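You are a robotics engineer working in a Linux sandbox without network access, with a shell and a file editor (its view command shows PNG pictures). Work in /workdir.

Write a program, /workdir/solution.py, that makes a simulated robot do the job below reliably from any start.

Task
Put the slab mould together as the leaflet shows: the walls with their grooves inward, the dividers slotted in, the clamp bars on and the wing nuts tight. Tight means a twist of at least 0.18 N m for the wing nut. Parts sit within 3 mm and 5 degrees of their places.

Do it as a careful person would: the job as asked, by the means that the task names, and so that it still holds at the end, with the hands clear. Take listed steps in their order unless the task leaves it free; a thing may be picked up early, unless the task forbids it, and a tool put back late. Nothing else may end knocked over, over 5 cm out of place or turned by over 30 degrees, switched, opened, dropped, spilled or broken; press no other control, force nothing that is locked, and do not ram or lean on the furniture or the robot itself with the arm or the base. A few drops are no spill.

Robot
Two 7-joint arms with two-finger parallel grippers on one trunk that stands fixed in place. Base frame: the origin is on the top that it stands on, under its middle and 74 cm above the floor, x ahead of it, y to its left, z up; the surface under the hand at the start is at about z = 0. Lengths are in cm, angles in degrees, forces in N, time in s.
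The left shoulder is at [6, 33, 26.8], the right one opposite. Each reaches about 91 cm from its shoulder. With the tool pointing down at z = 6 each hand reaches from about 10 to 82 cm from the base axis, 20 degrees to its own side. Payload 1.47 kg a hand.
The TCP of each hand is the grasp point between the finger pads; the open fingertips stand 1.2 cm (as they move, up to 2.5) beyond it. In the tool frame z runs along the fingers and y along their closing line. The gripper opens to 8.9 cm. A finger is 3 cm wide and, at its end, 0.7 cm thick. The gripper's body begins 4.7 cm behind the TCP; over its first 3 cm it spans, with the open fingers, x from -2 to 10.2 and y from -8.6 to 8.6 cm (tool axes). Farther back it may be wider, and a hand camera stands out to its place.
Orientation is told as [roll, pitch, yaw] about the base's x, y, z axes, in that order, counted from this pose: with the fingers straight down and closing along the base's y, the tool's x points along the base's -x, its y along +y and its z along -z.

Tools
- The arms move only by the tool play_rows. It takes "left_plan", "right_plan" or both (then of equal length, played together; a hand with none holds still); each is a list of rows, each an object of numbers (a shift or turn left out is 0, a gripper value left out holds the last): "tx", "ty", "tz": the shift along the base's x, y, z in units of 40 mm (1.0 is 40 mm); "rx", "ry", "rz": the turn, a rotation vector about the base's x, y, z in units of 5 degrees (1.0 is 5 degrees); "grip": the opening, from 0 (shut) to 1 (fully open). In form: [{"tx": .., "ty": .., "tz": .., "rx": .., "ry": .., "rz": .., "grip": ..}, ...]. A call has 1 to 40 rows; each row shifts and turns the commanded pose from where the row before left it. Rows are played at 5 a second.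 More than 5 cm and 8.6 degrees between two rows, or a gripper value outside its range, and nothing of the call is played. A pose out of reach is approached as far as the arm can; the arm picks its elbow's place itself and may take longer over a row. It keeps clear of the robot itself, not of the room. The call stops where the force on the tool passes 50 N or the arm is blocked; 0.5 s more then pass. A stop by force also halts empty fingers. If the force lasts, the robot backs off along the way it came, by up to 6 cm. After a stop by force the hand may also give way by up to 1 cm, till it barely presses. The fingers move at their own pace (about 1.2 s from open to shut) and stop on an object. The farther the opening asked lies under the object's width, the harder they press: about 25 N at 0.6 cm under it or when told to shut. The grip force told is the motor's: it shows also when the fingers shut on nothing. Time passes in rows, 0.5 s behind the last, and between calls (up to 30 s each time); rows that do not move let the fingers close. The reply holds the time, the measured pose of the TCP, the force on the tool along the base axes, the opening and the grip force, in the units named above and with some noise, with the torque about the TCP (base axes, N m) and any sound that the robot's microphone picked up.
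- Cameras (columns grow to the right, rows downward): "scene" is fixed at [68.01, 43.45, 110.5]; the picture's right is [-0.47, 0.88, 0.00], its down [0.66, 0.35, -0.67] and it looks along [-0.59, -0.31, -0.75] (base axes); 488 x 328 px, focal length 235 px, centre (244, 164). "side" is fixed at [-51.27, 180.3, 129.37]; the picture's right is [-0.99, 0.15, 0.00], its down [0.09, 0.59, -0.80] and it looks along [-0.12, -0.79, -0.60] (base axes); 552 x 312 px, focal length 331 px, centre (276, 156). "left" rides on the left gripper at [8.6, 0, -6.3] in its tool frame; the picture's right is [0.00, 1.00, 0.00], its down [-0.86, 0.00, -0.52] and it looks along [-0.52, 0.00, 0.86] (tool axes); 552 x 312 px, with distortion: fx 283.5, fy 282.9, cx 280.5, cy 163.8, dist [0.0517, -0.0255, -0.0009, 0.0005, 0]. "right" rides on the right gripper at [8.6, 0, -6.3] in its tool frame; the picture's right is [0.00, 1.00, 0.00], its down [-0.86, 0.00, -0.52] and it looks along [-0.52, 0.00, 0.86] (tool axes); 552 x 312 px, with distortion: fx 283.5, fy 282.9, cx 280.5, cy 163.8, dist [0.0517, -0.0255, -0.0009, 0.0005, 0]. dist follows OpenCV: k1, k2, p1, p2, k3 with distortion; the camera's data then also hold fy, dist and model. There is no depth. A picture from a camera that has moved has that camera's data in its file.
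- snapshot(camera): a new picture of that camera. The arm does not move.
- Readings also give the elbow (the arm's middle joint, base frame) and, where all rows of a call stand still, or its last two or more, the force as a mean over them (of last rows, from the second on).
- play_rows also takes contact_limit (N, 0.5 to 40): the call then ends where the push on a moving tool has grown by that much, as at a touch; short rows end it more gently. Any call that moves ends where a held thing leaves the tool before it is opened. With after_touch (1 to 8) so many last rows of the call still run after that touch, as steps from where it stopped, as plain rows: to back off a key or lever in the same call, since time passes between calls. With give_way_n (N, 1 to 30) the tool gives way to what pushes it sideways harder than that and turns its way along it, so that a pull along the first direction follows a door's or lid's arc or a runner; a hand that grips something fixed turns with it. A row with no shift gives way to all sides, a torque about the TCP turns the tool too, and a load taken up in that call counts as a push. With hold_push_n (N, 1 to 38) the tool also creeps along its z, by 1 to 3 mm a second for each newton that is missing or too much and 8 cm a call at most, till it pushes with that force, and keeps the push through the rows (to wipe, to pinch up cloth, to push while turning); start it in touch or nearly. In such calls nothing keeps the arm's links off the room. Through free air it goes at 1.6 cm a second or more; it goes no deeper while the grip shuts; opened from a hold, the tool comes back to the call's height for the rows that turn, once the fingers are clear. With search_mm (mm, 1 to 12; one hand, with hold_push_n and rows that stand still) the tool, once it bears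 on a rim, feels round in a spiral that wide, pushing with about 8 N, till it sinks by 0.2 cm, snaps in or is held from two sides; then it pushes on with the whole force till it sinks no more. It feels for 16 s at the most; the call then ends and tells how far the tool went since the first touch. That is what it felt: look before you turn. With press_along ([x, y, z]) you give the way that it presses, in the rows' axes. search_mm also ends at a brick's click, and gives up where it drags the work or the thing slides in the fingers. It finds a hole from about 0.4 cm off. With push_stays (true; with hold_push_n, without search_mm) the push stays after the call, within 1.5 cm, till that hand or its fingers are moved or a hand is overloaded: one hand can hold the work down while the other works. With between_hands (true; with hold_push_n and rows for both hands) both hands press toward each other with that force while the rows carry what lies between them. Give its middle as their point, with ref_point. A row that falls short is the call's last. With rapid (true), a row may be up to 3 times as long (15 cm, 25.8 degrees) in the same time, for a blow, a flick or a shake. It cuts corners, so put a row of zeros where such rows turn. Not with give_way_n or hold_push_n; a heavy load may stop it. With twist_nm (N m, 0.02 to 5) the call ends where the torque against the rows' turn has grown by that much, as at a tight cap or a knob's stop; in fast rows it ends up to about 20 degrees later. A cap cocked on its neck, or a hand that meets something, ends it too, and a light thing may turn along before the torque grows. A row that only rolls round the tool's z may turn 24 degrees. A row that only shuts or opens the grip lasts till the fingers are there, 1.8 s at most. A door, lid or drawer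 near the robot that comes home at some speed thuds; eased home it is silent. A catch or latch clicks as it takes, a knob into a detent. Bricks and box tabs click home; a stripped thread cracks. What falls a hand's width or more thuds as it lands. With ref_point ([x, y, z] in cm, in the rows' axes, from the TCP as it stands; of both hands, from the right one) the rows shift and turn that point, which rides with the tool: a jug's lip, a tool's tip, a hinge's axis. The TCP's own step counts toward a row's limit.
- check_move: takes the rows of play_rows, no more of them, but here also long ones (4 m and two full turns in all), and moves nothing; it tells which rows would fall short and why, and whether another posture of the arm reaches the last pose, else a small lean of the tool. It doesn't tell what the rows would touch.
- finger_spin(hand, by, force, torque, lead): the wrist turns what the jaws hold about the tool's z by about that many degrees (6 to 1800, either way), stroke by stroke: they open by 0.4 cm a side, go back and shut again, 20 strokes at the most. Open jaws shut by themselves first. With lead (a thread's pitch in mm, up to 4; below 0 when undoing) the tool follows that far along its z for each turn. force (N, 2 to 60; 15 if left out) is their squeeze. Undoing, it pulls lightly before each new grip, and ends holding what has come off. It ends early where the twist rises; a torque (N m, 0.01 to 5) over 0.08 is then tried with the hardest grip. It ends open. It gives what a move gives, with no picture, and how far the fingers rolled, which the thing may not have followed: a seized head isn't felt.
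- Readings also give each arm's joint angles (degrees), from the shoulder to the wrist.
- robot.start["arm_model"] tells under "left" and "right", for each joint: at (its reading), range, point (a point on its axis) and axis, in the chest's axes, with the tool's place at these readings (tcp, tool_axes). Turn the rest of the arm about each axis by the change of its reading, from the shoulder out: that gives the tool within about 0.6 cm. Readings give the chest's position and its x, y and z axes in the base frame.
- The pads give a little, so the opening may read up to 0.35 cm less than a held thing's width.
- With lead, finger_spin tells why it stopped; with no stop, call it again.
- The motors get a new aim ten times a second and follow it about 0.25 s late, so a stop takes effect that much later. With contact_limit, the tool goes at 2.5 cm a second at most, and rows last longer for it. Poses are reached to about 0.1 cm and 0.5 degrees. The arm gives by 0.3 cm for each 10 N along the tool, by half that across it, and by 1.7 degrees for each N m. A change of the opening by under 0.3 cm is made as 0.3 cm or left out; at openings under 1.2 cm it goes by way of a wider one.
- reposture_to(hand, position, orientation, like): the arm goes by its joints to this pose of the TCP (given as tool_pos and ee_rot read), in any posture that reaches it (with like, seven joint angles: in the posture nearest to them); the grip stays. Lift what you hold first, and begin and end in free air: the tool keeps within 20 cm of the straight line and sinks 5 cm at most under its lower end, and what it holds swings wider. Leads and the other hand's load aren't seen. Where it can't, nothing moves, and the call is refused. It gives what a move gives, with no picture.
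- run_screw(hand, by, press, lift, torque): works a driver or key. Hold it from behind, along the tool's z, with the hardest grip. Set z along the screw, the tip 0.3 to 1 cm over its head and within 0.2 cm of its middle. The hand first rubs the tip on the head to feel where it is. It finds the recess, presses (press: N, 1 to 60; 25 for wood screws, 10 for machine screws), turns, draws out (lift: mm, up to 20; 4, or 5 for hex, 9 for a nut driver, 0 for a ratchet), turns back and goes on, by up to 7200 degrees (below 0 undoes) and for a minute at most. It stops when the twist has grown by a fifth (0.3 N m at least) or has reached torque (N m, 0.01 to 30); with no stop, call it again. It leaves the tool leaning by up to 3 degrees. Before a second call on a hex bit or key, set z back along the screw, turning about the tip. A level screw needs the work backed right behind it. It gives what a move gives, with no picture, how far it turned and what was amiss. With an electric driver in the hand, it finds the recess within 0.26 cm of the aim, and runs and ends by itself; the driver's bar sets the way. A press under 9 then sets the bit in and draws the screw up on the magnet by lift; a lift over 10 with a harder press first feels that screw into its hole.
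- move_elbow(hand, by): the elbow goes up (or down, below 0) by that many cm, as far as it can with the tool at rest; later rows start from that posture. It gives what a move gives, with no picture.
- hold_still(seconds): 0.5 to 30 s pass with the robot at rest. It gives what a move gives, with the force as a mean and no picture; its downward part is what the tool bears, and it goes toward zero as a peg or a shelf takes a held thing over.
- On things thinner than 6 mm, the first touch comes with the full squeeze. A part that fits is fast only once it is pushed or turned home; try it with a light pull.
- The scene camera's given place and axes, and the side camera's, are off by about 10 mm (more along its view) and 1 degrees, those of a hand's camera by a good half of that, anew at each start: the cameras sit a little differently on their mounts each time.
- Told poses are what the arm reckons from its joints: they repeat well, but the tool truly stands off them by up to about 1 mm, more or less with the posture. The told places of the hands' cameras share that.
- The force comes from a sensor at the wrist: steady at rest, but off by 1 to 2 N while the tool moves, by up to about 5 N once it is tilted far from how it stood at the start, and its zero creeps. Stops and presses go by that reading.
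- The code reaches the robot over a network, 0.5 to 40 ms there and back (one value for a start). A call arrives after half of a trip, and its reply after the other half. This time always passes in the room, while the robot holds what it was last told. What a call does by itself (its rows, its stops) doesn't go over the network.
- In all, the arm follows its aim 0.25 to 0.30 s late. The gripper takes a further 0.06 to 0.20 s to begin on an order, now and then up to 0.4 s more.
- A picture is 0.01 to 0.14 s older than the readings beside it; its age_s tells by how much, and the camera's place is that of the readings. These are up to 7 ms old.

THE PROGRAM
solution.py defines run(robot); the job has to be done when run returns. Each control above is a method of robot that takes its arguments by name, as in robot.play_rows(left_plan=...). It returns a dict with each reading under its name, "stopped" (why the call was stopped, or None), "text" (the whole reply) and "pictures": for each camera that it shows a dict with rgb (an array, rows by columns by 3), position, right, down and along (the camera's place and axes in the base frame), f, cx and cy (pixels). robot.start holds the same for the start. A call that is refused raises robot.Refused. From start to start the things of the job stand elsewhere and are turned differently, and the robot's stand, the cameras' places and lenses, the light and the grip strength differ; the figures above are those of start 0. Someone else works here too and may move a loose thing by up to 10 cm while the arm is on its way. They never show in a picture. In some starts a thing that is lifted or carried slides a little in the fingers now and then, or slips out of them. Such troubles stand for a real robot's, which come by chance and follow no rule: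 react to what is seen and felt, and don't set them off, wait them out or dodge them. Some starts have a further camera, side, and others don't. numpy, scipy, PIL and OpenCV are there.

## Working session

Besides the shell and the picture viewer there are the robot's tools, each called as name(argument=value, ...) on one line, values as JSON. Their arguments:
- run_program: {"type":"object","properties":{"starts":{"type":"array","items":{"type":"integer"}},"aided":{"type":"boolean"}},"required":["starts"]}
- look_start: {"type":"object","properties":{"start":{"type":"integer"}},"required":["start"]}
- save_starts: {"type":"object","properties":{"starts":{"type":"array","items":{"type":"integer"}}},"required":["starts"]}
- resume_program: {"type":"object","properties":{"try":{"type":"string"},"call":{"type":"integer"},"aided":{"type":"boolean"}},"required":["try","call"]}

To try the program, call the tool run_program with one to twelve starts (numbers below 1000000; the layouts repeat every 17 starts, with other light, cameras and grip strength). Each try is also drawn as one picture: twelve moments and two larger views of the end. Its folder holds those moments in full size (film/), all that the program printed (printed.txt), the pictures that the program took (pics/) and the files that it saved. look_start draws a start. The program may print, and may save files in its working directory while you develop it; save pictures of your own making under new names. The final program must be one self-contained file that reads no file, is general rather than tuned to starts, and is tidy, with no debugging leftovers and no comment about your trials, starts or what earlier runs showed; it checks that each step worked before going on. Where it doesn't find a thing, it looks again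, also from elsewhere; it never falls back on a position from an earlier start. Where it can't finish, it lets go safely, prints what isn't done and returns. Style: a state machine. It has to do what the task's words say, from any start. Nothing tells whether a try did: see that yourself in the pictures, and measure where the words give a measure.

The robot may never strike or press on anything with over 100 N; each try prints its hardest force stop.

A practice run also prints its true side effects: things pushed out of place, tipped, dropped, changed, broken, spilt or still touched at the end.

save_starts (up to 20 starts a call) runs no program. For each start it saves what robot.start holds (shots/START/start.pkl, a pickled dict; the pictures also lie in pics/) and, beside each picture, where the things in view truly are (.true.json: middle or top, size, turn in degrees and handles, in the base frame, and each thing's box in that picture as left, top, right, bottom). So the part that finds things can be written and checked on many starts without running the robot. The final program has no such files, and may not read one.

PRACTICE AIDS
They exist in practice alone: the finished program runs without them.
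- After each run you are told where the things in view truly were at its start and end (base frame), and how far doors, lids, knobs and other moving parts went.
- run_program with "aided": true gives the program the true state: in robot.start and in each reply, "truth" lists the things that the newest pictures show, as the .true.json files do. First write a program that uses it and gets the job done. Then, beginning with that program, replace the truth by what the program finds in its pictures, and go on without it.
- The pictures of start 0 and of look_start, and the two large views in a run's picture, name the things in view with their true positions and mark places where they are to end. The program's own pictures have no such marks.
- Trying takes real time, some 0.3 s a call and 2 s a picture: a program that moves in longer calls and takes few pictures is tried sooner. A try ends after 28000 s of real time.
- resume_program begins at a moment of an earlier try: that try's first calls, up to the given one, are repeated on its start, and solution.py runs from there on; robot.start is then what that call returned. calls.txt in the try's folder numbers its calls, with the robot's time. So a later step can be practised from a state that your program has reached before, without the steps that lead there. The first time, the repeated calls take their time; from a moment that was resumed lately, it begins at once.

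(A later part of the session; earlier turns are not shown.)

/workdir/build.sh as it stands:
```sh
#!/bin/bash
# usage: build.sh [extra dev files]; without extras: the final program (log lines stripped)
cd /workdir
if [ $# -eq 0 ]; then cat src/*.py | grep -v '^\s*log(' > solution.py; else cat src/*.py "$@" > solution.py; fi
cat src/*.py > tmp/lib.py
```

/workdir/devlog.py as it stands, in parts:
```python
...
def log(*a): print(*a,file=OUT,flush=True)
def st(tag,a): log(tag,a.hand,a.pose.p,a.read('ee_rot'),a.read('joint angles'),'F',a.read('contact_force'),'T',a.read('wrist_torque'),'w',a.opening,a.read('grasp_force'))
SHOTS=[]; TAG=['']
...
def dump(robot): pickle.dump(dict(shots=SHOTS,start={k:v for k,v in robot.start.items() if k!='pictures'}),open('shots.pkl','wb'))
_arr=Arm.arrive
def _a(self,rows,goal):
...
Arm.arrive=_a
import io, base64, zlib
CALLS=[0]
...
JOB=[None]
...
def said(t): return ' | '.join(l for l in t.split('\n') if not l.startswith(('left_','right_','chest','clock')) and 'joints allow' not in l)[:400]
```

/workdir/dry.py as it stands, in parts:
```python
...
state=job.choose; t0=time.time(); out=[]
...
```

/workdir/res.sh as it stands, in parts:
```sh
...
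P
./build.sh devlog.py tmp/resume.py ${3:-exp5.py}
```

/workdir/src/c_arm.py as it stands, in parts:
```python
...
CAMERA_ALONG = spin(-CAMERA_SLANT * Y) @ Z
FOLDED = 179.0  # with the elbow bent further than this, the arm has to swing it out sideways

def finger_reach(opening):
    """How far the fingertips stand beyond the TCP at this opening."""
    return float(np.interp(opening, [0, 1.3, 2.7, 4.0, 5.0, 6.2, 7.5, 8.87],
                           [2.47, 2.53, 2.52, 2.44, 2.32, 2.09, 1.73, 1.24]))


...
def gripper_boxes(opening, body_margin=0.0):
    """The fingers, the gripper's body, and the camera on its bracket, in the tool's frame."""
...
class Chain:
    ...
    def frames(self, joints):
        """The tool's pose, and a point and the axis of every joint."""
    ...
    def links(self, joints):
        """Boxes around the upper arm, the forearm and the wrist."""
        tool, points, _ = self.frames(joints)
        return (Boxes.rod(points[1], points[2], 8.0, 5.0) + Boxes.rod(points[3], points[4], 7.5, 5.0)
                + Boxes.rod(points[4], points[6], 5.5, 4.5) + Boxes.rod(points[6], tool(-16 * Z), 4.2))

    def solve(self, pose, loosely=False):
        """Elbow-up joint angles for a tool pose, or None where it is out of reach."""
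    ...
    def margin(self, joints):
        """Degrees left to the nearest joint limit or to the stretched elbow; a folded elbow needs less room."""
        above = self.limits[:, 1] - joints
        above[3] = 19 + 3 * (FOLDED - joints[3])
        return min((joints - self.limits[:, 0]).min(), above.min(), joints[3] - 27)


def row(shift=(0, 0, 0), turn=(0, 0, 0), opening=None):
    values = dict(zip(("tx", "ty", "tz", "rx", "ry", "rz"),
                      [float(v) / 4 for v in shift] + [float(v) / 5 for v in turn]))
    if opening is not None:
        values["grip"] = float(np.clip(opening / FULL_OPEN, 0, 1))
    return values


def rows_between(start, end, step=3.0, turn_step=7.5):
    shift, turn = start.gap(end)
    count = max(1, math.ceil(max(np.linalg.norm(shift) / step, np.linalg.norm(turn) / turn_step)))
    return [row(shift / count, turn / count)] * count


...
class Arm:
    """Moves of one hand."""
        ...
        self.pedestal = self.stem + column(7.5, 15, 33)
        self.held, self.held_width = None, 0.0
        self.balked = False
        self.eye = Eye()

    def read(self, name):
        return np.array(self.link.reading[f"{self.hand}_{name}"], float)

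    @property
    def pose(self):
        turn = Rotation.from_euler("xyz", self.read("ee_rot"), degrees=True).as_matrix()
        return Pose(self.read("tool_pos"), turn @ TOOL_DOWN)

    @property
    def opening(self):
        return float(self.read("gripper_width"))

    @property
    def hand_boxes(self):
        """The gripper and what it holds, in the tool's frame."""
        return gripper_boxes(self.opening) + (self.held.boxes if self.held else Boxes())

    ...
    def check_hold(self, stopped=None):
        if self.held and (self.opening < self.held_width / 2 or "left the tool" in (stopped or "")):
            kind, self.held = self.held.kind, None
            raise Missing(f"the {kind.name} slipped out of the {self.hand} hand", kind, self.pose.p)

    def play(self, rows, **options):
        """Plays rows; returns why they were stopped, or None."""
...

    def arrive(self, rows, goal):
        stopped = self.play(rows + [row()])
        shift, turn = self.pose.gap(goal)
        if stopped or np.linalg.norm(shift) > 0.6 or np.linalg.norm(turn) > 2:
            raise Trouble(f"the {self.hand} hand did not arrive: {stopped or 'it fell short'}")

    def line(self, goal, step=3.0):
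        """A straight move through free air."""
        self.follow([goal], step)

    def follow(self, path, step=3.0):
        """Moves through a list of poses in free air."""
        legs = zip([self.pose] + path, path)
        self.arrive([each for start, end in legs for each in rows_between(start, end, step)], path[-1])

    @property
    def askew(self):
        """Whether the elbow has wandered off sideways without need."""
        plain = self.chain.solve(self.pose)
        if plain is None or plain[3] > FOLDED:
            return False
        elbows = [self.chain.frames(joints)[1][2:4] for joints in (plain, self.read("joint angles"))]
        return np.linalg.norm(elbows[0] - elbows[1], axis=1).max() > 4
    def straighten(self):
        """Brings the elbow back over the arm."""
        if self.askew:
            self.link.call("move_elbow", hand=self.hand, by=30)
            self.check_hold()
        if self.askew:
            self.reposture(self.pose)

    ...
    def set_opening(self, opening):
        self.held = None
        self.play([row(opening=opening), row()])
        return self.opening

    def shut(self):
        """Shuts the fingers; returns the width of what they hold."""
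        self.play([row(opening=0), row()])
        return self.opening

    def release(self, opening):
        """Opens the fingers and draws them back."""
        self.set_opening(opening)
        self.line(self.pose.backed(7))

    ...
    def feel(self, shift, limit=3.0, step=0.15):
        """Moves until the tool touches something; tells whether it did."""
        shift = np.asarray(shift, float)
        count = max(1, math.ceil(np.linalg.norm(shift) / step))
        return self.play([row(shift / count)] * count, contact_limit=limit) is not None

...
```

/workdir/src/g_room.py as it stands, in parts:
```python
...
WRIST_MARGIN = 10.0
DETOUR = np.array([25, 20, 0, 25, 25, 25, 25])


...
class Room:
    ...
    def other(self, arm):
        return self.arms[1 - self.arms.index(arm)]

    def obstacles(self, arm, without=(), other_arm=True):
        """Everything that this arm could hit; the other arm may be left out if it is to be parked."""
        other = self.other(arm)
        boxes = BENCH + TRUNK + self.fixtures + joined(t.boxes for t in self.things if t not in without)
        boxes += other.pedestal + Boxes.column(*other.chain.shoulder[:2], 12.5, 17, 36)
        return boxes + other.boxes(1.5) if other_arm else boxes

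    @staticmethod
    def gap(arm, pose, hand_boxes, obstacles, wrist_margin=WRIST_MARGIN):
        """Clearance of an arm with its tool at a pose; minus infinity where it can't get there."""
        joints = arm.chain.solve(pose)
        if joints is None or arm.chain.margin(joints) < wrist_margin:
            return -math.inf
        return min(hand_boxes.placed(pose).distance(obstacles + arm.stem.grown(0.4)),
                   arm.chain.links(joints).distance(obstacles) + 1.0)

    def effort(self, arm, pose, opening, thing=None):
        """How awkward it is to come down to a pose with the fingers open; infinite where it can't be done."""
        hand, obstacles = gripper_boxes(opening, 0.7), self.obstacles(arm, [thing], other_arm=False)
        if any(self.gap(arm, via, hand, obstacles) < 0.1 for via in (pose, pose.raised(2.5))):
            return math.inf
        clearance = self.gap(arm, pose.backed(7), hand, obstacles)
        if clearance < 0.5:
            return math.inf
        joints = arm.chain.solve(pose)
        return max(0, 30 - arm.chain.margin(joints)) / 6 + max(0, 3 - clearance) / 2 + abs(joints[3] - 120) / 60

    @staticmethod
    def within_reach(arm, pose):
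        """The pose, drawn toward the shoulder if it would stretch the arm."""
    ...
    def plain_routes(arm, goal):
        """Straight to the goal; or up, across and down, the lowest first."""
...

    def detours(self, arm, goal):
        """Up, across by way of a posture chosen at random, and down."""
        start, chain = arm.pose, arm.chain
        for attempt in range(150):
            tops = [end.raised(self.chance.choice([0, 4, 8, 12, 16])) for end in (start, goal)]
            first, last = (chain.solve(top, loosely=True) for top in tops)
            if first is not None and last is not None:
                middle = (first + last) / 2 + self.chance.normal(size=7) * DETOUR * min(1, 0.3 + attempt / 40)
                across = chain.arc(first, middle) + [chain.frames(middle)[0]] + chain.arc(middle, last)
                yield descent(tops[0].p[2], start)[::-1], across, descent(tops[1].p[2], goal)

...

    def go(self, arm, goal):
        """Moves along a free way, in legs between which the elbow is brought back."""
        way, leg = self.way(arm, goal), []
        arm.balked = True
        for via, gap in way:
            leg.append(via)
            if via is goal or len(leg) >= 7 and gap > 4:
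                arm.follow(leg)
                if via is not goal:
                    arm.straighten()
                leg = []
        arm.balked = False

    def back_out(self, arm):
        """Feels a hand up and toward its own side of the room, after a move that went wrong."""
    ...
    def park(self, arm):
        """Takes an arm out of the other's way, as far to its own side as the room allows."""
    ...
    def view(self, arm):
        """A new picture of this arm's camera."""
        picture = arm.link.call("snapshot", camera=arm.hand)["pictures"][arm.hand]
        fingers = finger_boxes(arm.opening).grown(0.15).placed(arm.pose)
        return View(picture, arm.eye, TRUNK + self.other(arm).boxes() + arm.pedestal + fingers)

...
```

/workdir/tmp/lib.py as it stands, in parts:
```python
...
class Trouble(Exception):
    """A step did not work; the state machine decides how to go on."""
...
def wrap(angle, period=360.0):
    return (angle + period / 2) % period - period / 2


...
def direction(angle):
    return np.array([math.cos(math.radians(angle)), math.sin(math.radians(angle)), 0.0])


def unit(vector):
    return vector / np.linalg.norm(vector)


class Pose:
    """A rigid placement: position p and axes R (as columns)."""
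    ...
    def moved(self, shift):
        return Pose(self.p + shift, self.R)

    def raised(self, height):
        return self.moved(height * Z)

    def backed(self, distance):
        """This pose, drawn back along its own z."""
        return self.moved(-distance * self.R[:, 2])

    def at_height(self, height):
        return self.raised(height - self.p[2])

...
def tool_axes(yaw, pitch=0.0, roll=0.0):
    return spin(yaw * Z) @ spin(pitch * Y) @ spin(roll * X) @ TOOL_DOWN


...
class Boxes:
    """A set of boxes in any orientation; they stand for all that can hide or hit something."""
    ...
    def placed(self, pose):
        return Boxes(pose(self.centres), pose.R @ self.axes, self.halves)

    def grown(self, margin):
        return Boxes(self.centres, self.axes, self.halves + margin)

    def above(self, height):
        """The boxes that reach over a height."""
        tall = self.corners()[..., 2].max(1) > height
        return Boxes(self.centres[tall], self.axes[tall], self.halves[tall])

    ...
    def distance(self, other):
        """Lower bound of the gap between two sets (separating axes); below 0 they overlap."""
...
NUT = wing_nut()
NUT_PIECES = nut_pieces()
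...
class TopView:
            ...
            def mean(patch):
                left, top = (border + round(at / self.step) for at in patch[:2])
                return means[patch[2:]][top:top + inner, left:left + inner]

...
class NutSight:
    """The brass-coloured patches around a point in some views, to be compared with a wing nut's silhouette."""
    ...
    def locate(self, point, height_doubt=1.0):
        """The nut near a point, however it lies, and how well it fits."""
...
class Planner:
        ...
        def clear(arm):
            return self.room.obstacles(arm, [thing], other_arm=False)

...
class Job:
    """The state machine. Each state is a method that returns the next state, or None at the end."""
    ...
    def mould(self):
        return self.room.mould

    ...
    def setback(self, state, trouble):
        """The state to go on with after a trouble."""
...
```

```bash
cd /workdir && python - <<'E'
p='src/c_arm.py'; s=open(p).read()
old=s[s.index("    def arrive(self, rows, goal):"):s.index("    @property\n    def askew")]
new='''    def line(self, goal, step=3.0):
        """A straight move through free air."""
        self.follow([goal], step)

    def follow(self, path, step=3.0):
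        """Moves through a list of poses in free air; a thing that was only touched may be taken for a lost one once."""
        for _ in range(2):
            legs = zip([self.pose] + path, path)
            stopped = self.play([each for start, end in legs for each in rows_between(start, end, step)] + [row()])
            if LOST not in (stopped or ""):
                break
        shift, turn = self.pose.gap(path[-1])
        if stopped or np.linalg.norm(shift) > 0.6 or np.linalg.norm(turn) > 2:
            raise Trouble(f"the {self.hand} hand did not arrive: {stopped or 'it fell short'}")

'''
s=s.replace(old,new)
s=s.replace('"left the tool" in (stopped or "")','LOST in (stopped or "")')
s=s.replace('''FOLDED = 179.0''','''LOST = "left the tool"
FOLDED = 179.0''')
open(p,'w').write(s)

p='devlog.py'; s=open(p).read()
old=s[s.index("_arr=Arm.arrive"):s.index("import io, base64")]
new='''_arr=Arm.follow
def _a(self,path,step=3.0):
    j=self.read('joint angles'); goal=path[-1]
    try: _arr(self,path,step)
    except Trouble:
        log('     from',j,'goal',goal.p,self.chain.solve(goal,True)); st('     at',self); log('     ',said(self.link.reading['text'])); raise
Arm.follow=_a
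'''
s=s.replace(old,new)
open(p,'w').write(s)

p='src/g_room.py'; s=open(p).read()
old=s[s.index("    def detours(self, arm, goal):"):s.index("    def go(self, arm, goal):")]
new='''    def winding_route(self, first, last, is_free):
        """Joint angles along a free way, or None: two trees of paths grow toward each other from its ends."""
        def branches(path, aim):
            count = math.ceil(np.linalg.norm((aim - path[-1]) * LEVERS) / 2.5)
            steps = list(itertools.takewhile(is_free, np.linspace(path[-1], aim, count + 1)[1:]))
            return [path + steps[:length] for length in range(len(steps) + 1)], len(steps) == count

        def grow(tree, aim):
            paths, arrived = branches(min(tree, key=lambda path: np.linalg.norm((aim - path[-1]) * LEVERS)), aim)
            tree += paths[1:]
            return paths[-1], arrived

        trees = [[first]], [[last]]
        for attempt in range(300):
            side = attempt % 2
            around = first + self.chance.random() * (last - first)
            ours, _ = grow(trees[side], around + self.chance.normal(size=7) * DETOUR * min(1.3, 0.5 + attempt / 60))
            theirs, met = grow(trees[1 - side], ours[-1])
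            if met:
                route = theirs + ours[-2::-1] if side else ours + theirs[-2::-1]
                for _ in range(25):
                    start, end = sorted(self.chance.integers(len(route), size=2))
                    paths, arrived = branches(route[:start + 1], route[end])
                    route = paths[-1] + route[end + 1:] if arrived else route
                return route[1:-1]
        return None

    def way(self, arm, goal):
        """Poses that lead safely to the goal, each with its clearance. After a balk, a winding way comes first."""
        obstacles, hand, chain = self.obstacles(arm), arm.hand_boxes, arm.chain
        first, last = chain.solve(arm.pose, loosely=True), chain.solve(goal)
        if first is None or last is None:
            raise Trouble(f"a pose is out of the {arm.hand} hand's reach")
        ends = [(end.p, self.clearance(arm, joints, hand, obstacles) - 0.3) for end, joints in ((arm.pose, first), (goal, last))]

        def plain(need):
            for route in self.plain_routes(arm, goal):
                leasts = min(need, ends[0][1]), need, min(need, ends[1][1])
                vias = [(self.within_reach(arm, via), least) for stretch, least in zip(route, leasts) for via in stretch]
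                if all(self.gap(arm, via, hand, obstacles, 2) >= least for via, least in vias):
                    joints = [first] + [chain.solve(via) for via, _ in vias] + [last]
                    if np.abs(np.diff(joints, axis=0)).max() < 45:
                        return joints[1:-1]
            return None

        def winding(need):
            def is_free(joints):
                point = chain.frames(joints)[0].p
                least = min(need, *(slack + 0.1 * np.linalg.norm(point - end) for end, slack in ends))
                return (chain.margin(joints) >= min(5, chain.margin(first), chain.margin(last))
                        and joints[5] >= min(20, first[5], last[5]) and self.clearance(arm, joints, hand, obstacles) >= least)
            return self.winding_route(first, last, is_free)

        for need, search in itertools.product((2.0, 0.8), (winding, plain) if arm.balked else (plain, winding)):
            route = search(need)
            log('   way', arm.hand, search.__name__, need, route and len(route)) if search is winding or need < 2 else None
            if route is not None:
                return [(chain.frames(via)[0], self.clearance(arm, via, hand, obstacles)) for via in route] + [(goal, 0.0)]
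        raise Trouble(f"no free way was found for the {arm.hand} hand")

'''
s=s.replace(old,new)
old=s[s.index("    @staticmethod\n    def gap("):s.index("    def effort(")]
new='''    @staticmethod
    def clearance(arm, joints, hand_boxes, obstacles):
        hand = hand_boxes.placed(arm.chain.frames(joints)[0])
        return min(hand.distance(obstacles + arm.stem.grown(0.4)), arm.chain.links(joints).distance(obstacles) + 1.0)

    def gap(self, arm, pose, hand_boxes, obstacles, wrist_margin=WRIST_MARGIN):
        """Clearance of an arm with its tool at a pose; minus infinity where it can't get there."""
        joints = arm.chain.solve(pose)
        if joints is None or arm.chain.margin(joints) < wrist_margin:
            return -math.inf
        return self.clearance(arm, joints, hand_boxes, obstacles)

'''
s=s.replace(old,new)
s=s.replace('''DETOUR = np.array([25, 20, 0, 25, 25, 25, 25])
''','''DETOUR = np.array([25, 20, 0, 25, 20, 25, 40])
LEVERS = np.array([0.8, 0.9, 0, 0.7, 0.4, 0.5, 0.3])  # cm that the hand moves for a degree of each joint
''')
open(p,'w').write(s)
E
cat > exp10.py <<'E'

def run(robot):
    job=Job(robot); room=job.room; state=job.look_around; t0=time.time(); JOB[0]=job
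    try:
        while state and state!=job.choose:
            try: state=state()
            except Trouble as trouble: state=job.setback(state,trouble)
        rng=np.random.default_rng(int(abs(job.mould.base.pose.p[0])*1000))
        def ease(arm,nut): return sum(room.gap(arm,Pose(nut.middle,tool_axes(y,p)).backed(3.5),gripper_boxes(6),room.obstacles(arm,[nut],False).above(0.5))>1.5 for y in range(0,360,45) for p in (-30,30))
        order=sorted(((ease(a,n),i,k) for i,a in enumerate(job.arms) for k,n in enumerate(room.loose) if n.kind is NUT),reverse=True)
        nuts=list(room.loose); done=set()
        for e,i,k in order:
            if k in done: continue
            done.add(k); arm=job.arms[i]; nut=nuts[k]; home=nut.middle*[1,1,0]; log('nut',nut.middle,arm.hand,e)
            room.park(room.other(arm)); views=[]; lost=0
            while time.time()-t0<1300 and lost<3:
              try:
                for _ in range(200):
                    pitch=rng.choice([0,0,-14,14,-22,22,-30,-30,30,30,-36,38,46]); yaw=rng.uniform(0,360)
                    hov=Pose(nut.middle,tool_axes(yaw,pitch)).backed(3.3)
                    if room.effort(arm,hov,6,nut)<3 and abs(wrap(yaw-arm.pose.yaw-180))<(100 if _<100 else 360): break
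                else: break
                arm.set_opening(4.5); room.go(arm,hov.backed(6.5)); arm.straighten()
                views=views[-1:]+[room.view(arm)]
                tr=[t for t in arm.link.reading.get('truth',[]) if 'nut' in t['name']]
                tr=min(tr,key=lambda t:np.linalg.norm(np.array(t['centre'])-nut.middle),default=None)
                if tr is None or np.linalg.norm(np.array(tr['centre'])-nut.middle)>9: lost+=1; log('lost'); continue
                far=np.linalg.norm(np.array(tr['centre'])-nut.middle)>1.5
                q,n=NutSight(views if len(views)>1 else views+nut.views,np.array(tr['centre']),Boxes()).locate(np.array(tr['centre']),0.15); nut.pose=n.pose
                if far: continue
                R=tool_axes(yaw,pitch); corners=nut.pose(NUT_PIECES.reshape(-1,3)); hub=nut.pose(0.7*Z)
                across=(corners-hub)@direction(yaw+90); width=np.ptp(across)
                off=rng.uniform(-.8,.8); lean=-R[:,2]*[1,1,0]; lean=unit(lean) if pitch else direction(yaw)
                tp=math.tan(math.radians(abs(pitch)))
                c=(min(0.365*(1/tp-tp),1.5) if pitch else 1.5)
                corner=hub+(c+off)*lean+(across.max()+across.min())/2*direction(yaw+90)
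                low=R[:,0]*np.sign(R[:,0]@lean)
                tip=Pose(corner,R).at_height(job.mould.base.pose.p[2]+0.12).moved(-1.5*low)
                goal=tip.backed(finger_reach(width)); op=width+1.0
                arm.set_opening(op); arm.line(goal.backed(2.0)); along=R[:,2]
                touched=arm.feel(goal.p+.4*along-arm.pose.p,step=.3); short=(goal.p-arm.pose.p)@along
                if touched: arm.play([row(-(0.12+finger_reach(width)-finger_reach(op))*along),row()])
                w0=arm.shut(); f0=arm.read('contact_force')
                arm.play(rows_between(arm.pose,arm.pose.raised(2),.4)); arm.play(rows_between(arm.pose,arm.pose.raised(5))+[row()]); w1=arm.opening
                down=Pose(home,tool_axes(yaw)).backed(2.6)
                if room.effort(arm,down,5,nut)==math.inf: down=Pose(home,R).backed(3.5)
                w2=0
                if w1>.2:
                    arm.follow([down.raised(8),down.raised(14),down.raised(2.5)]); w2=arm.opening
                    arm.feel(-4*Z,limit=2.); z=arm.pose.p[2]
                    if w2>.2: nut.pose=nut.pose.moved(home+.6*Z-nut.middle)
                    arm.release(arm.opening+2)
                log('TRIAL',pitch,'%.0f %.2f'%(wrap(yaw-nut.pose.yaw-90),off),'tilt %.0f q %.2f'%(math.degrees(math.acos(nut.pose.R[2,2])),q),'wid %.2f'%width,int(touched),'%.2f'%short,'w %.2f %.2f %.2f'%(w0,w1,w2),'lean %.2f'%(lean@nut.pose.R[:,2]),'F',f0,'t',round(time.time()-t0))
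                views=[room.view(arm)]; SHOTS.clear(); lost=0
              except Trouble as t:
                lost+=1; room.back_out(arm)
            if time.time()-t0>1300: break
    except Exception:
        import traceback; log(traceback.format_exc()); print(traceback.format_exc())
E
./build.sh devlog.py exp10.py; (python dry.py 022_start6; python dry.py 022_start8) > tmp/a.txt 2>&1 & cd /workdir;  python dry.py 022_start1; python dry.py 022_start0; wait; cat tmp/a.txt
```

```text
   SLOW hand_over 13
The mould is put together.
022_start1 lon:r0 lon:r0 sho:r0 sho:r0 two:r0 one:r0 one:r3 cla:rlr6 cla:rlr12 win:lr0 win:lr0 win:lr6 win:r*0 win:lr1 rows 3990 cpu 71
   SLOW hover 13
The mould is put together.
022_start0 lon:r0 lon:l0 sho:l0 sho:r1 two:l0 one:l0 one:r0 cla:r0 cla:r0 win:lr1 win:l*6 win:rl0 win:r*1 win:rl1 win:l*1 win:lr2 rows 4592 cpu 88
   in choose None Setback: no way was found to fetch a wing nut.
   LOST wing nut [14.7   26.577  0.673]
022_start6 lon:r0 lon:r0 sho:l0 sho:l0 two:l0 one:l0 one:r0 cla:r0 cla:r0 win:rl1 win:lr1 win:r*1 win:rl1 rows 2445 cpu 44
   in choose None Setback: no way was found to fetch a wing nut.
   SLOW choose 17
   LOST wing nut [ 5.454 12.98   1.134]
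022_start8 lon:r0 lon:r1 sho:r1 sho:r1 two:l0 one:r1 one:r1 cla:r0 cla:r1 win:lr9 win:rl1 win:lr4 rows 2426 cpu 46
```

run_program(starts=[1,2,3,5,6,9,12,15], aided=true)

```text
start 1: the program ran to its end; ended at 1652 s after 1014 calls; force stops 1, the hardest at 50 N; side effects: none; picture: runs/027_start1/film.png
truly, at the start (base frame, cm): slab mould base middle [60.2, -35.3, 4.7], turned -42.0 degrees; long wall middle [46.6, -17.0, 3.3], turned -135.0 degrees; short wall middle [39.5, -10.0, 3.3], turned -135.0 degrees; one-slot divider middle [72.7, -54.4, 3.0], turned -135.0 degrees; clamp bar middle [76.6, -62.6, 1.4], turned -135.0 degrees; long wall middle [50.1, -20.6, 3.3], turned -135.0 degrees; short wall middle [43.1, -13.5, 3.3], turned -135.0 degrees; one-slot divider middle [75.3, -57.0, 3.0], turned -135.0 degrees; clamp bar middle [80.3, -66.2, 1.4], turned -135.0 degrees; two-slot divider middle [70.0, -51.8, 3.0], turned -135.0 degrees; wing nut middle [42.8, -50.1, 0.6], turned 129.0 degrees; wing nut middle [27.1, -38.5, 0.6], turned 160.0 degrees; wing nut middle [42.5, 2.5, 0.6], turned -164.0 degrees; parts holder middle [42.7, -17.4, 1.0], turned -45.0 degrees; leaflet middle [78.0, -15.5, 13.3], turned -46.0 degrees
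truly, at the end (base frame, cm): slab mould base middle [60.2, -35.3, 4.7], turned -42.0 degrees; long wall middle [46.6, -17.0, 3.3], turned -135.0 degrees; short wall middle [39.5, -10.0, 3.3], turned -135.0 degrees; one-slot divider middle [72.7, -54.4, 3.0], turned -135.0 degrees; clamp bar middle [76.6, -62.6, 1.4], turned -135.0 degrees; long wall middle [50.1, -20.6, 3.3], turned -135.0 degrees; short wall middle [43.1, -13.5, 3.3], turned -135.0 degrees; one-slot divider middle [75.3, -57.0, 3.0], turned -135.0 degrees; clamp bar middle [80.3, -66.2, 1.4], turned -135.0 degrees; two-slot divider middle [70.0, -51.8, 3.0], turned -135.0 degrees; wing nut middle [42.6, -50.2, 0.6], turned -59.0 degrees; parts holder middle [42.7, -17.4, 1.0], turned -45.0 degrees; parts holder middle [74.3, -60.3, 1.0], turned -45.0 degrees

start 2: the program ran to its end; ended at 1537 s after 932 calls; force stops 2, the hardest at 50 N; side effects: none; picture: runs/027_start2/film.png
truly, at the start (base frame, cm): slab mould base middle [29.5, -2.3, 4.7], turned -85.0 degrees; long wall middle [35.9, 20.0, 3.3], turned -180.0 degrees; short wall middle [35.9, 30.0, 3.3], turned -180.0 degrees; one-slot divider middle [34.3, -24.2, 3.0], turned -177.0 degrees; clamp bar middle [31.7, -32.9, 1.4], turned -177.0 degrees; long wall middle [35.9, 15.0, 3.3], turned -180.0 degrees; short wall middle [35.9, 25.0, 3.3], turned -180.0 degrees; one-slot divider middle [34.5, -27.9, 3.0], turned -177.0 degrees; clamp bar middle [31.9, -38.1, 1.4], turned -177.0 degrees; two-slot divider middle [34.2, -20.5, 3.0], turned -177.0 degrees; wing nut middle [43.5, 36.3, 0.6], turned 83.0 degrees; leaflet middle [58.8, -5.3, 13.3], turned -89.0 degrees; parts holder middle [32.9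, 22.5, 1.0], turned -90.0 degrees; parts holder middle [31.6, -29.6, 1.0], turned -87.0 degrees; soap blackberry middle [42.4, -46.0, 1.4], turned -90.0 degrees; green cake slice middle [33.1, -48.6, 3.1], turned 90.0 degrees
truly, at the end (base frame, cm): slab mould base middle [29.5, -2.3, 4.7], turned -85.0 degrees; long wall middle [35.9, 20.0, 3.3], turned -180.0 degrees; short wall middle [35.9, 30.0, 3.3], turned -180.0 degrees; one-slot divider middle [34.3, -24.2, 3.0], turned -177.0 degrees; clamp bar middle [31.7, -32.9, 1.4], turned -177.0 degrees; long wall middle [35.9, 15.0, 3.3], turned -180.0 degrees; short wall middle [35.9, 25.0, 3.3], turned -180.0 degrees; one-slot divider middle [34.5, -27.9, 3.0], turned -177.0 degrees; clamp bar middle [31.9, -38.1, 1.4], turned -177.0 degrees; two-slot divider middle [34.2, -20.5, 3.0], turned -177.0 degrees; wing nut middle [43.8, 35.2, 1.1], turned -59.0 degrees; parts holder middle [32.9, 22.5, 1.0], turned -90.0 degrees; green cake slice middle [23.4, -58.4, 3.1], turned -90.0 degrees; pink cake slice middle [23.4, -48.6, 3.1], turned 90.0 degrees; cake stand middle [29.4, -77.0, 2.6], turned -90.0 degrees; pink cake slice middle [33.1, -58.4, 3.1], turned -90.0 degrees

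start 3: the program ran to its end; ended at 1607 s after 978 calls; force stops 0; side effects: none; picture: runs/027_start3/film.png
truly, at the start (base frame, cm): slab mould base middle [34.5, -3.4, 4.7], turned -86.0 degrees; long wall middle [35.9, 20.0, 3.3], turned -180.0 degrees; short wall middle [35.9, 30.0, 3.3], turned -180.0 degrees; one-slot divider middle [35.9, -23.9, 3.0], turned -180.0 degrees; clamp bar middle [32.9, -32.4, 1.4], turned -180.0 degrees; long wall middle [35.9, 15.0, 3.3], turned -180.0 degrees; short wall middle [35.9, 25.0, 3.3], turned -180.0 degrees; one-slot divider middle [35.9, -27.6, 3.0], turned -180.0 degrees; clamp bar middle [30.6, -38.4, 1.4], turned 11.0 degrees; two-slot divider middle [35.9, -20.2, 3.0], turned -180.0 degrees; wing nut middle [55.4, 30.9, 0.6], turned 36.0 degrees; leaflet middle [59.4, -3.0, 13.3], turned -90.0 degrees; parts holder middle [32.9, 22.5, 1.0], turned -90.0 degrees; parts holder middle [32.9, -29.2, 1.0], turned -90.0 degrees; soap blackberry middle [42.4, -46.0, 1.4], turned -90.0 degrees; green cake slice middle [33.1, -48.6, 3.1], turned 90.0 degrees
truly, at the end (base frame, cm): slab mould base middle [34.5, -3.4, 4.7], turned -86.0 degrees; long wall middle [35.9, 20.0, 3.3], turned -180.0 degrees; short wall middle [35.9, 30.0, 3.3], turned -180.0 degrees; one-slot divider middle [35.9, -23.9, 3.0], turned -180.0 degrees; clamp bar middle [32.9, -32.4, 1.4], turned -180.0 degrees; long wall middle [35.9, 15.0, 3.3], turned -180.0 degrees; short wall middle [35.9, 25.0, 3.3], turned -180.0 degrees; one-slot divider middle [35.9, -27.6, 3.0], turned -180.0 degrees; clamp bar middle [30.6, -38.4, 1.4], turned 11.0 degrees; two-slot divider middle [35.9, -20.2, 3.0], turned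 -180.0 degrees; wing nut middle [33.8, 39.5, 0.6], turned 84.0 degrees; wing nut middle [55.4, 30.9, 0.6], turned 36.0 degrees; parts holder middle [32.9, 22.5, 1.0], turned -90.0 degrees; green cake slice middle [23.4, -58.4, 3.1], turned -90.0 degrees; pink cake slice middle [23.4, -48.6, 3.1], turned 90.0 degrees; cake stand middle [29.4, -77.0, 2.6], turned -90.0 degrees

start 5: the program ran to its end; ended at 1624 s after 1019 calls; force stops 1, the hardest at 50 N; side effects: none; picture: runs/027_start5/film.png
truly, at the start (base frame, cm): slab mould base middle [31.6, -14.0, 4.7], turned -89.0 degrees; long wall middle [34.9, 8.3, 3.3], turned 179.0 degrees; short wall middle [35.1, 18.3, 3.3], turned 179.0 degrees; one-slot divider middle [35.1, -34.0, 3.0], turned 180.0 degrees; clamp bar middle [41.3, -42.2, 1.4], turned -6.0 degrees; long wall middle [34.8, 3.3, 3.3], turned 179.0 degrees; short wall middle [35.0, 13.3, 3.3], turned 179.0 degrees; one-slot divider middle [35.1, -37.7, 3.0], turned 180.0 degrees; clamp bar middle [37.2, -48.4, 1.4], turned -174.0 degrees; two-slot divider middle [35.1, -30.3, 3.0], turned 180.0 degrees; wing nut middle [39.1, 25.6, 0.6], turned -40.0 degrees; parts holder middle [32.0, 10.9, 1.0], turned -91.0 degrees; leaflet middle [58.6, -9.7, 13.3], turned -87.0 degrees; parts holder middle [32.1, -39.3, 1.0], turned -90.0 degrees; soap blackberry middle [42.4, -56.0, 1.4], turned -90.0 degrees; green cake slice middle [33.1, -58.6, 3.1], turned 90.0 degrees
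truly, at the end (base frame, cm): slab mould base middle [31.6, -14.0, 4.7], turned -89.0 degrees; long wall middle [34.9, 8.3, 3.3], turned 179.0 degrees; short wall middle [35.1, 18.3, 3.3], turned 179.0 degrees; one-slot divider middle [35.1, -34.0, 3.0], turned 180.0 degrees; clamp bar middle [41.3, -42.2, 1.4], turned -6.0 degrees; long wall middle [34.8, 3.3, 3.3], turned 179.0 degrees; short wall middle [35.0, 13.3, 3.3], turned 179.0 degrees; one-slot divider middle [35.1, -37.7, 3.0], turned 180.0 degrees; clamp bar middle [37.2, -48.4, 1.4], turned -174.0 degrees; two-slot divider middle [35.1, -30.3, 3.0], turned 180.0 degrees; wing nut middle [38.8, 26.1, 0.6], turned 128.0 degrees; wing nut middle [13.9, -4.1, 0.6], turned -79.0 degrees; parts holder middle [32.0, 10.9, 1.0], turned -91.0 degrees; green cake slice middle [23.4, -68.4, 3.1], turned -90.0 degrees; pink cake slice middle [23.4, -58.6, 3.1], turned 90.0 degrees; pink cake slice middle [33.1, -68.4, 3.1], turned -90.0 degrees

start 6: the program ran to its end; ended at 1533 s after 938 calls; force stops 0; side effects: none; picture: runs/027_start6/film.png
truly, at the start (base frame, cm): slab mould base middle [32.9, -3.0, 4.7], turned -93.0 degrees; long wall middle [35.9, 20.0, 3.3], turned -180.0 degrees; short wall middle [35.9, 30.0, 3.3], turned -180.0 degrees; one-slot divider middle [35.8, -25.0, 3.0], turned -180.0 degrees; clamp bar middle [32.8, -33.6, 1.4], turned -180.0 degrees; long wall middle [35.9, 15.0, 3.3], turned -180.0 degrees; short wall middle [35.9, 25.0, 3.3], turned -180.0 degrees; one-slot divider middle [35.8, -28.7, 3.0], turned -180.0 degrees; clamp bar middle [32.8, -38.8, 1.4], turned -180.0 degrees; two-slot divider middle [35.8, -21.3, 3.0], turned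 -180.0 degrees; wing nut middle [32.4, 35.3, 0.6], turned 44.0 degrees; parts holder middle [32.8, -30.3, 1.0], turned -90.0 degrees; leaflet middle [59.5, -3.0, 13.3], turned -89.0 degrees; parts holder middle [32.9, 22.5, 1.0], turned -90.0 degrees; soap blackberry middle [42.4, -46.0, 1.4], turned -90.0 degrees; green cake slice middle [33.1, -48.6, 3.1], turned 90.0 degrees
truly, at the end (base frame, cm): slab mould base middle [32.9, -3.0, 4.7], turned -93.0 degrees; long wall middle [35.9, 20.0, 3.3], turned -180.0 degrees; short wall middle [35.9, 30.0, 3.3], turned -180.0 degrees; one-slot divider middle [35.8, -25.0, 3.0], turned -180.0 degrees; clamp bar middle [32.8, -33.6, 1.4], turned -180.0 degrees; long wall middle [35.9, 15.0, 3.3], turned -180.0 degrees; short wall middle [35.9, 25.0, 3.3], turned -180.0 degrees; one-slot divider middle [35.8, -28.7, 3.0], turned -180.0 degrees; clamp bar middle [32.8, -38.8, 1.4], turned -180.0 degrees; two-slot divider middle [35.8, -21.3, 3.0], turned -180.0 degrees; wing nut middle [14.7, 26.5, 0.6], turned 65.0 degrees; wing nut middle [14.4, 8.3, 0.6], turned 0.0 degrees; wing nut middle [12.2, -7.1, 0.6], turned 72.0 degrees; parts holder middle [32.9, 22.5, 1.0], turned -90.0 degrees; green cake slice middle [23.4, -58.4, 3.1], turned -90.0 degrees; pink cake slice middle [23.4, -48.6, 3.1], turned 90.0 degrees

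start 9: the program ran to its end; ended at 1547 s after 958 calls; force stops 0; side effects: none; picture: runs/027_start9/film.png
truly, at the start (base frame, cm): slab mould base middle [34.2, -12.7, 4.7], turned -180.0 degrees; long wall middle [35.9, 10.0, 3.3], turned -180.0 degrees; short wall middle [35.9, 20.0, 3.3], turned -180.0 degrees; one-slot divider middle [32.1, -34.1, 3.0], turned -180.0 degrees; clamp bar middle [29.1, -42.6, 1.4], turned -180.0 degrees; long wall middle [35.9, 5.0, 3.3], turned -180.0 degrees; short wall middle [35.9, 15.0, 3.3], turned -180.0 degrees; one-slot divider middle [32.1, -37.8, 3.0], turned -180.0 degrees; clamp bar middle [29.1, -47.8, 1.4], turned -180.0 degrees; two-slot divider middle [32.1, -30.4, 3.0], turned -180.0 degrees; wing nut middle [7.2, 18.1, 0.6], turned -17.0 degrees; wing nut middle [22.9, 24.6, 0.6], turned 8.0 degrees; leaflet middle [58.9, -25.8, 13.3], turned -90.0 degrees; soap blackberry middle [42.4, -56.0, 1.4], turned -90.0 degrees; green cake slice middle [33.1, -58.6, 3.1], turned 90.0 degrees; soap blackberry middle [42.4, -61.0, 1.4], turned -90.0 degrees
truly, at the end (base frame, cm): slab mould base middle [34.2, -12.7, 4.7], turned -180.0 degrees; long wall middle [35.9, 10.0, 3.3], turned -180.0 degrees; short wall middle [35.9, 20.0, 3.3], turned -180.0 degrees; one-slot divider middle [32.1, -34.1, 3.0], turned -180.0 degrees; clamp bar middle [29.1, -42.6, 1.4], turned -180.0 degrees; long wall middle [35.9, 5.0, 3.3], turned -180.0 degrees; short wall middle [35.9, 15.0, 3.3], turned -180.0 degrees; one-slot divider middle [32.1, -37.8, 3.0], turned -180.0 degrees; clamp bar middle [29.1, -47.8, 1.4], turned -180.0 degrees; two-slot divider middle [32.1, -30.4, 3.0],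 turned -180.0 degrees; wing nut middle [7.2, 18.1, 0.6], turned -17.0 degrees; wing nut middle [22.9, 24.6, 0.6], turned 8.0 degrees; wing nut middle [16.2, -6.5, 0.6], turned 168.0 degrees; wing nut middle [15.0, -0.2, 0.6], turned 16.0 degrees; parts holder middle [32.9, 12.5, 1.0], turned -90.0 degrees; parts holder middle [29.1, -39.4, 1.0], turned -90.0 degrees

start 12: the program ran to its end; ended at 1511 s after 956 calls; force stops 0; side effects: none; picture: runs/027_start12/film.png
truly, at the start (base frame, cm): slab mould base middle [30.9, -11.6, 4.7], turned -89.0 degrees; long wall middle [35.9, 10.0, 3.3], turned 180.0 degrees; short wall middle [35.9, 20.0, 3.3], turned 180.0 degrees; one-slot divider middle [34.0, -33.1, 3.0], turned -177.0 degrees; clamp bar middle [31.6, -41.8, 1.4], turned -177.0 degrees; long wall middle [35.9, 5.0, 3.3], turned 180.0 degrees; short wall middle [35.9, 15.0, 3.3], turned 180.0 degrees; one-slot divider middle [34.3, -36.8, 3.0], turned -177.0 degrees; clamp bar middle [27.1, -49.7, 1.6], turned -163.0 degrees; two-slot divider middle [33.8, -29.4, 3.0], turned -177.0 degrees; wing nut middle [9.6, 15.4, 0.6], turned -155.0 degrees; wing nut middle [24.2, 27.2, 0.6], turned -147.0 degrees; wing nut middle [10.5, -4.3, 0.6], turned 92.0 degrees; wing nut middle [8.7, 8.6, 0.6], turned 160.0 degrees; soap blackberry middle [41.9, -54.8, 1.4], turned -87.0 degrees; parts holder middle [31.4, -38.6, 1.0], turned -87.0 degrees
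truly, at the end (base frame, cm): slab mould base middle [30.9, -11.6, 4.7], turned -89.0 degrees; long wall middle [35.9, 10.0, 3.3], turned 180.0 degrees; short wall middle [35.9, 20.0, 3.3], turned 180.0 degrees; one-slot divider middle [34.0, -33.1, 3.0], turned -177.0 degrees; clamp bar middle [31.6, -41.8, 1.4], turned -177.0 degrees; long wall middle [35.9, 5.0, 3.3], turned 180.0 degrees; short wall middle [35.9, 15.0, 3.3], turned 180.0 degrees; one-slot divider middle [34.3, -36.8, 3.0], turned -177.0 degrees; clamp bar middle [27.1, -49.7, 1.6], turned -163.0 degrees; two-slot divider middle [33.8, -29.4, 3.0], turned -177.0 degrees; wing nut middle [9.9, 15.2, 0.6], turned 162.0 degrees; wing nut middle [24.2, 27.2, 0.6], turned -147.0 degrees; wing nut middle [10.5, -4.3, 0.6], turned 92.0 degrees; wing nut middle [8.7, 8.6, 0.6], turned 160.0 degrees; parts holder middle [32.9, 12.5, 1.0], turned -90.0 degrees; green cake slice middle [23.6, -68.3, 3.1], turned -87.0 degrees

start 15: the program ran to its end; ended at 1631 s after 992 calls; force stops 0; side effects: none; picture: runs/027_start15/film.png
truly, at the start (base frame, cm): slab mould base middle [31.3, -3.3, 4.7], turned -87.0 degrees; long wall middle [34.4, 19.3, 3.3], turned -179.0 degrees; short wall middle [34.2, 29.3, 3.3], turned -179.0 degrees; one-slot divider middle [33.3, -24.4, 3.0], turned -178.0 degrees; clamp bar middle [30.6, -33.1, 1.4], turned -178.0 degrees; long wall middle [34.5, 14.3, 3.3], turned -179.0 degrees; short wall middle [34.3, 24.3, 3.3], turned -179.0 degrees; one-slot divider middle [33.5, -28.1, 3.0], turned -178.0 degrees; clamp bar middle [30.8, -38.3, 1.4], turned -178.0 degrees; two-slot divider middle [33.2, -20.7, 3.0], turned -178.0 degrees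; wing nut middle [43.0, 38.9, 0.6], turned -49.0 degrees; leaflet middle [59.6, -2.4, 13.3], turned -90.0 degrees; parts holder middle [31.4, 21.8, 1.0], turned -89.0 degrees; parts holder middle [30.5, -29.8, 1.0], turned -88.0 degrees; soap blackberry middle [42.4, -46.0, 1.4], turned -90.0 degrees; green cake slice middle [33.1, -48.6, 3.1], turned 90.0 degrees
truly, at the end (base frame, cm): slab mould base middle [31.3, -3.3, 4.7], turned -87.0 degrees; long wall middle [34.4, 19.3, 3.3], turned -179.0 degrees; short wall middle [34.2, 29.3, 3.3], turned -179.0 degrees; one-slot divider middle [33.3, -24.4, 3.0], turned -178.0 degrees; clamp bar middle [30.6, -33.1, 1.4], turned -178.0 degrees; long wall middle [34.5, 14.3, 3.3], turned -179.0 degrees; short wall middle [34.3, 24.3, 3.3], turned -179.0 degrees; one-slot divider middle [33.5, -28.1, 3.0], turned -178.0 degrees; clamp bar middle [30.8, -38.3, 1.4], turned -178.0 degrees; two-slot divider middle [33.2, -20.7, 3.0], turned -178.0 degrees; wing nut middle [13.4, -11.0, 0.6], turned -26.0 degrees; wing nut middle [41.5, 39.3, 1.1], turned 70.0 degrees; parts holder middle [31.4, 21.8, 1.0], turned -89.0 degrees; green cake slice middle [23.4, -58.4, 3.1], turned -90.0 degrees; pink cake slice middle [23.4, -48.6, 3.1], turned 90.0 degrees; cake stand middle [29.4, -77.0, 2.6], turned -90.0 degrees
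```

```bash
cd /workdir; grep -h -A3 TROUBLE runs/027_*/out.txt | cut -c1-250 | head -60; grep -h "Traceback" -A12 runs/027_*/out.txt | head -30; cat > t25.py <<'E'
import glob,re,numpy as np
R=[]
for f in glob.glob('runs/027_*/out.txt'):
    for l in open(f):
        if l.startswith('TRIAL'):
            t=l.split()
            R.append([float(x) for x in (t[1],t[2],t[3],t[5],t[7],t[9],t[10],t[11],t[13],t[14],t[15],t[17])])
R=np.array(R); pitch,tw,off,tilt,q,wid,touch,short,w0,w1,w2,lean=R.T
print(len(R),'tilts',np.histogram(tilt,[0,20,80,95,108,122,140,181])[0])
ly=tilt>80; ok=w2>.2; a=np.abs((tw+90)%180-90)
for p in sorted(set(pitch)):
    m=ly&(pitch==p); print('pitch',p,m.sum(),'%.2f'%ok[m].mean(),'| twist',' '.join('%d/%d'%(ok[m&(a>=lo)&(a<lo+15)].sum(),(m&(a>=lo)&(a<lo+15)).sum()) for lo in range(0,90,15)),'| off',' '.join('%d/%d'%(ok[m&(off>=lo)&(off<lo+.4)].sum(),(m&(off>=lo)&(off<lo+.4)).sum()) for lo in (-.8,-.4,0,.4)))
m=ly&(abs(pitch)>20)
for lo in np.arange(-1,1,.4):
    k=m&(lean>=lo)&(lean<lo+.4); print('lean %.1f'%lo,' '.join('%d/%d'%(ok[k&(off>=o)&(off<o+.4)].sum(),(k&(off>=o)&(off<o+.4)).sum()) for o in (-.8,-.4,0,.4)))
print('upright',ok[~ly].sum(),(~ly).sum()); print('dropped after lift',((w1>.2)&~ok).sum(),'gripped but not lifted',((w0>.2)&(w1<=.2)).sum(),'missed',(w0<=.2).sum())
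print(np.histogram(w2[ok],np.arange(0,4,.3)))
E
python t25.py
```

```text
   TROUBLE the left hand did not arrive: stopped in row 14 (left hand): the arm was blocked (hand on something outside); the commanded pose is now the measured one
     from [-46.2 -18.4   7.8 136.1   0.3  80.3  -0.6] goal [48.649 38.035  8.538] [-2.835 31.327  0.    98.884 -6.937 85.236 -9.035]
     at left [46.01 39.88 10.3 ] [ -0.6 -33.7 177.5] [-27.9  25.9  24.3 106.5 -13.9  84.1   0.4] F [ 0.6 -0.6  0.1] T [ 0.06  0.06 -0.06] w 4.51 0.1
      the left wrist leant on something, up to 50 N | hardest press of base, trunk or arm so far: 44 N | stops so far: 1 | stopped in row 14 (left hand): the arm was blocked (hand on something outside); the commanded pose is now the measured one
--
   TROUBLE the left hand did not arrive: stopped in row 4 (left hand): the arm was blocked (hand on something outside); the commanded pose is now the measured one
     from [-21.4  23.5  11.5 109.5  -2.   75.5  25.5] goal [48.496 40.521  8.528] [-11.485  32.34    0.     97.156   2.648  86.417   3.47 ]
     at left [47.66 40.37  8.83] [  -6.7  -30.2 -151.4] [-22.1  26.6  12.4 105.4  -2.5  79.3  18.5] F [ 0.   0.  -0.3] T [-0.03  0.04 -0.01] w 4.49 0.1
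      the left wrist leant on something, up to 37 N | hardest press of base, trunk or arm so far: 44 N | stops so far: 3 | stopped in row 4 (left hand): the arm was blocked (hand on something outside); the commanded pose is now the measured one
--
   TROUBLE the left hand did not arrive: stopped in row 5 (left hand): the arm was blocked (hand on something outside); the commanded pose is now the measured one
     from [ -8.1  17.4   2.4 116.6  -4.6  69.2  11.8] goal [47.837 38.463  9.087] [ -4.642  24.662   0.    107.083  -5.177  77.906  -7.744]
     at left [47.6  38.63  9.29] [ -0.5 -29.4 175.4] [ -9.1  23.6   4.7 108.2  -6.9  77.4  -5.8] F [-0.5  0.4 -0.2] T [-0.07 -0.04  0.02] w 4.55 0.2
      the left wrist leant on something, up to 45 N | hardest press of base, trunk or arm so far: 45 N | stops so far: 5 | stopped in row 5 (left hand): the arm was blocked (hand on something outside); the commanded pose is now the measured one
--
   TROUBLE the left hand did not arrive: stopped in row 9 (left hand): the arm was blocked (hand on something outside); the commanded pose is now the measured one
     from [ -6.6  -6.1  -2.5 146.3  -0.2  40.  -11. ] goal [48.502 38.265  9.459] [ -1.074  23.778   0.    108.015 -11.527  76.481 -17.34 ]
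     at left [48.27 38.25  9.61] [  0.1 -29.9 158.2] [ -1.5  23.2   0.4 108.7 -11.6  76.4 -17.3] F [-0.2  0.4 -0.5] T [-0.08  0.01  0.02] w 4.51 0.1
      the left wrist leant on something, up to 57 N | hardest press of base, trunk or arm so far: 57 N | stops so far: 6 | stopped in row 9 (left hand): the arm was blocked (hand on something outside); the commanded pose is now the measured one
--
   TROUBLE a pose is out of the left hand's reach
TRIAL 0 60 -0.33 tilt 3 q 0.77 wid 2.05 1 -0.10 w 1.56 1.56 1.56 lean 0.05 F [-0.2  0.2 -0.4] t 1193
TRIAL -22 -129 -0.11 tilt 3 q 0.80 wid 2.48 1 -0.13 w 1.47 1.47 1.47 lean -0.05 F [-0.2  0.3 -0.1] t 1210
TRIAL -30 -28 0.29 tilt 0 q 0.83 wid 3.25 1 -0.21 w 1.41 1.41 1.41 lean -0.00 F [-0.2  0.3 -0.1] t 1228
--
   TROUBLE the left hand did not arrive: stopped in row 13 (left hand): the arm was blocked (hand on something outside); the commanded pose is now the measured one
     from [-14.8  21.9  -2.4 113.2  14.7  76.5 -77.9] goal [47.452 36.602  9.05 ] [ -0.768  28.423   0.    102.629  -7.279  84.356  -9.342]
     at left [46.79 37.35  8.85] [ 13.3 -32.2 155.3] [  1.6  27.2  -6.9 104.8  -0.4  82.6 -26.1] F [ 0.  -0.1 -1.4] T [0.02 0.1  0.01] w 4.48 0.1
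      the left wrist leant on something, up to 17 N | stops so far: 3, the hardest at 50 N | stopped in row 13 (left hand): the arm was blocked (hand on something outside); the commanded pose is now the measured one
--
   TROUBLE the left hand did not arrive: stopped in row 21 (left hand): the arm was blocked (hand on something outside); the commanded pose is now the measured one
     from [-28.1  -6.5  23.1 146.7   4.3  39.1  93. ] goal [48.121 37.561  9.087] [ -7.641  25.218   0.    106.161   2.81   78.522   4.235]
     at left [47.84 37.54  9.22] [  -1.1  -29.5 -165.3] [-31.3  26.7  26.8 107.3  -7.6  78.3  14.1] F [-0.2  0.6 -1.4] T [-0.09  0.05  0.05] w 4.48 0.2
      the left wrist leant on something, up to 47 N | hardest press of base, trunk or arm so far: 46 N | stops so far: 6, the hardest at 50 N | stopped in row 21 (left hand): the arm was blocked (hand on something outside); the commanded pose is now 
--
   TROUBLE the left hand did not arrive: it fell short
     from [ -2.6 -26.3   3.9 172.4  65.7  27.   76.1] goal [34.555 30.44   8.499] [  7.477 -30.918   0.    177.912  91.179  14.545  67.866]
     at left [35.3  29.74  8.84] [ -0.5 -34.6 -39.9] [ -1.8 -29.1   5.1 175.6  79.6  23.1  70.5] F [ 0.2 -0.6 -0.1] T [0.06 0.02 0.04] w 4.57 0.1
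      left hand out of reach, approached as far as the arm can: row 2 (row 2: the arm would meet the robot's body; short by 0.3 cm and 3.0 degrees)
--
   TROUBLE the left hand did not arrive: it fell short
     from [  1.7 -29.6  10.  174.7  63.4  20.4  40.3] goal [34.822 28.186  9.087] [ 17.251 -31.845   0.    179.515  66.23    7.539 101.869]
     at left [35.22 27.95  9.19] [ 13.8 -25.8 -64.6] [  0.9 -31.1  15.  176.4  72.5  17.8  66.9] F [-0.2  0.1 -0.2] T [-0.02 -0.04  0.02] w 4.46 0.1
      left hand out of reach, approached as far as the arm can: row 6 (row 6: the arm would meet the robot's body; short by 0.1 cm and 5.0 degrees) | stops so far: 1, the hardest at 50 N
--
   TROUBLE reposture_to was refused: it found no way there; nothing moved
   reposture left [ 19.2 -46.3  14.1 160.   44.9  73.9  49.2]
   way left winding 2.0 14
TRIAL 0 -31 -0.01 tilt 108 q 0.79 wid 3.59 1 -0.17 w 1.63 1.63 1.63 lean -0.84 F [ 3.1  2.3 17.1] t 326
407 tilts [ 76   9   0 103 216   1   2]
pitch -36.0 23 0.61 | twist 2/5 2/6 2/3 3/3 3/3 2/3 | off 3/5 4/7 6/7 1/3
pitch -30.0 36 0.89 | twist 1/2 2/3 6/7 8/9 8/8 7/7 | off 4/4 10/11 13/15 5/6
pitch -22.0 23 0.96 | twist 3/3 1/1 4/4 3/3 4/5 7/7 | off 6/6 4/4 8/9 4/4
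pitch -14.0 47 0.98 | twist 7/8 2/2 15/15 5/5 7/7 10/10 | off 17/17 12/12 5/6 12/12
pitch 0.0 103 0.98 | twist 13/14 12/12 18/18 15/15 11/11 30/30 | off 28/28 30/31 21/21 22/23
pitch 14.0 30 1.00 | twist 4/4 4/4 6/6 3/3 6/6 7/7 | off 9/9 5/5 7/7 9/9
pitch 22.0 19 0.95 | twist 1/1 4/4 1/1 2/2 2/3 7/7 | off 6/7 2/2 3/3 6/6
pitch 30.0 28 0.89 | twist 4/6 7/8 3/3 2/2 4/4 5/5 | off 7/8 5/5 9/9 4/6
pitch 38.0 7 0.86 | twist 3/3 0/0 1/1 0/1 0/0 1/1 | off 5/5 0/0 1/1 0/1
pitch 46.0 6 0.67 | twist 2/3 0/0 0/0 0/1 0/0 2/2 | off 1/1 1/1 0/0 1/3
lean -1.0 11/11 8/10 5/7 4/8
lean -0.6 3/3 6/7 7/8 5/6
lean -0.2 7/8 7/7 12/12 4/4
lean 0.2 2/3 2/2 6/7 2/3
lean 0.6 9/11 3/4 10/10 6/8
upright 83 85
dropped after lift 2 gripped but not lifted 10 missed 14
(array([ 0,  5,  0, 68, 32, 81, 25, 65,  0,  2, 29, 59, 15]), array([0. , 0.3, 0.6, 0.9, 1.2, 1.5, 1.8, 2.1, 2.4, 2.7, 3. , 3.3, 3.6,
       3.9]))
```

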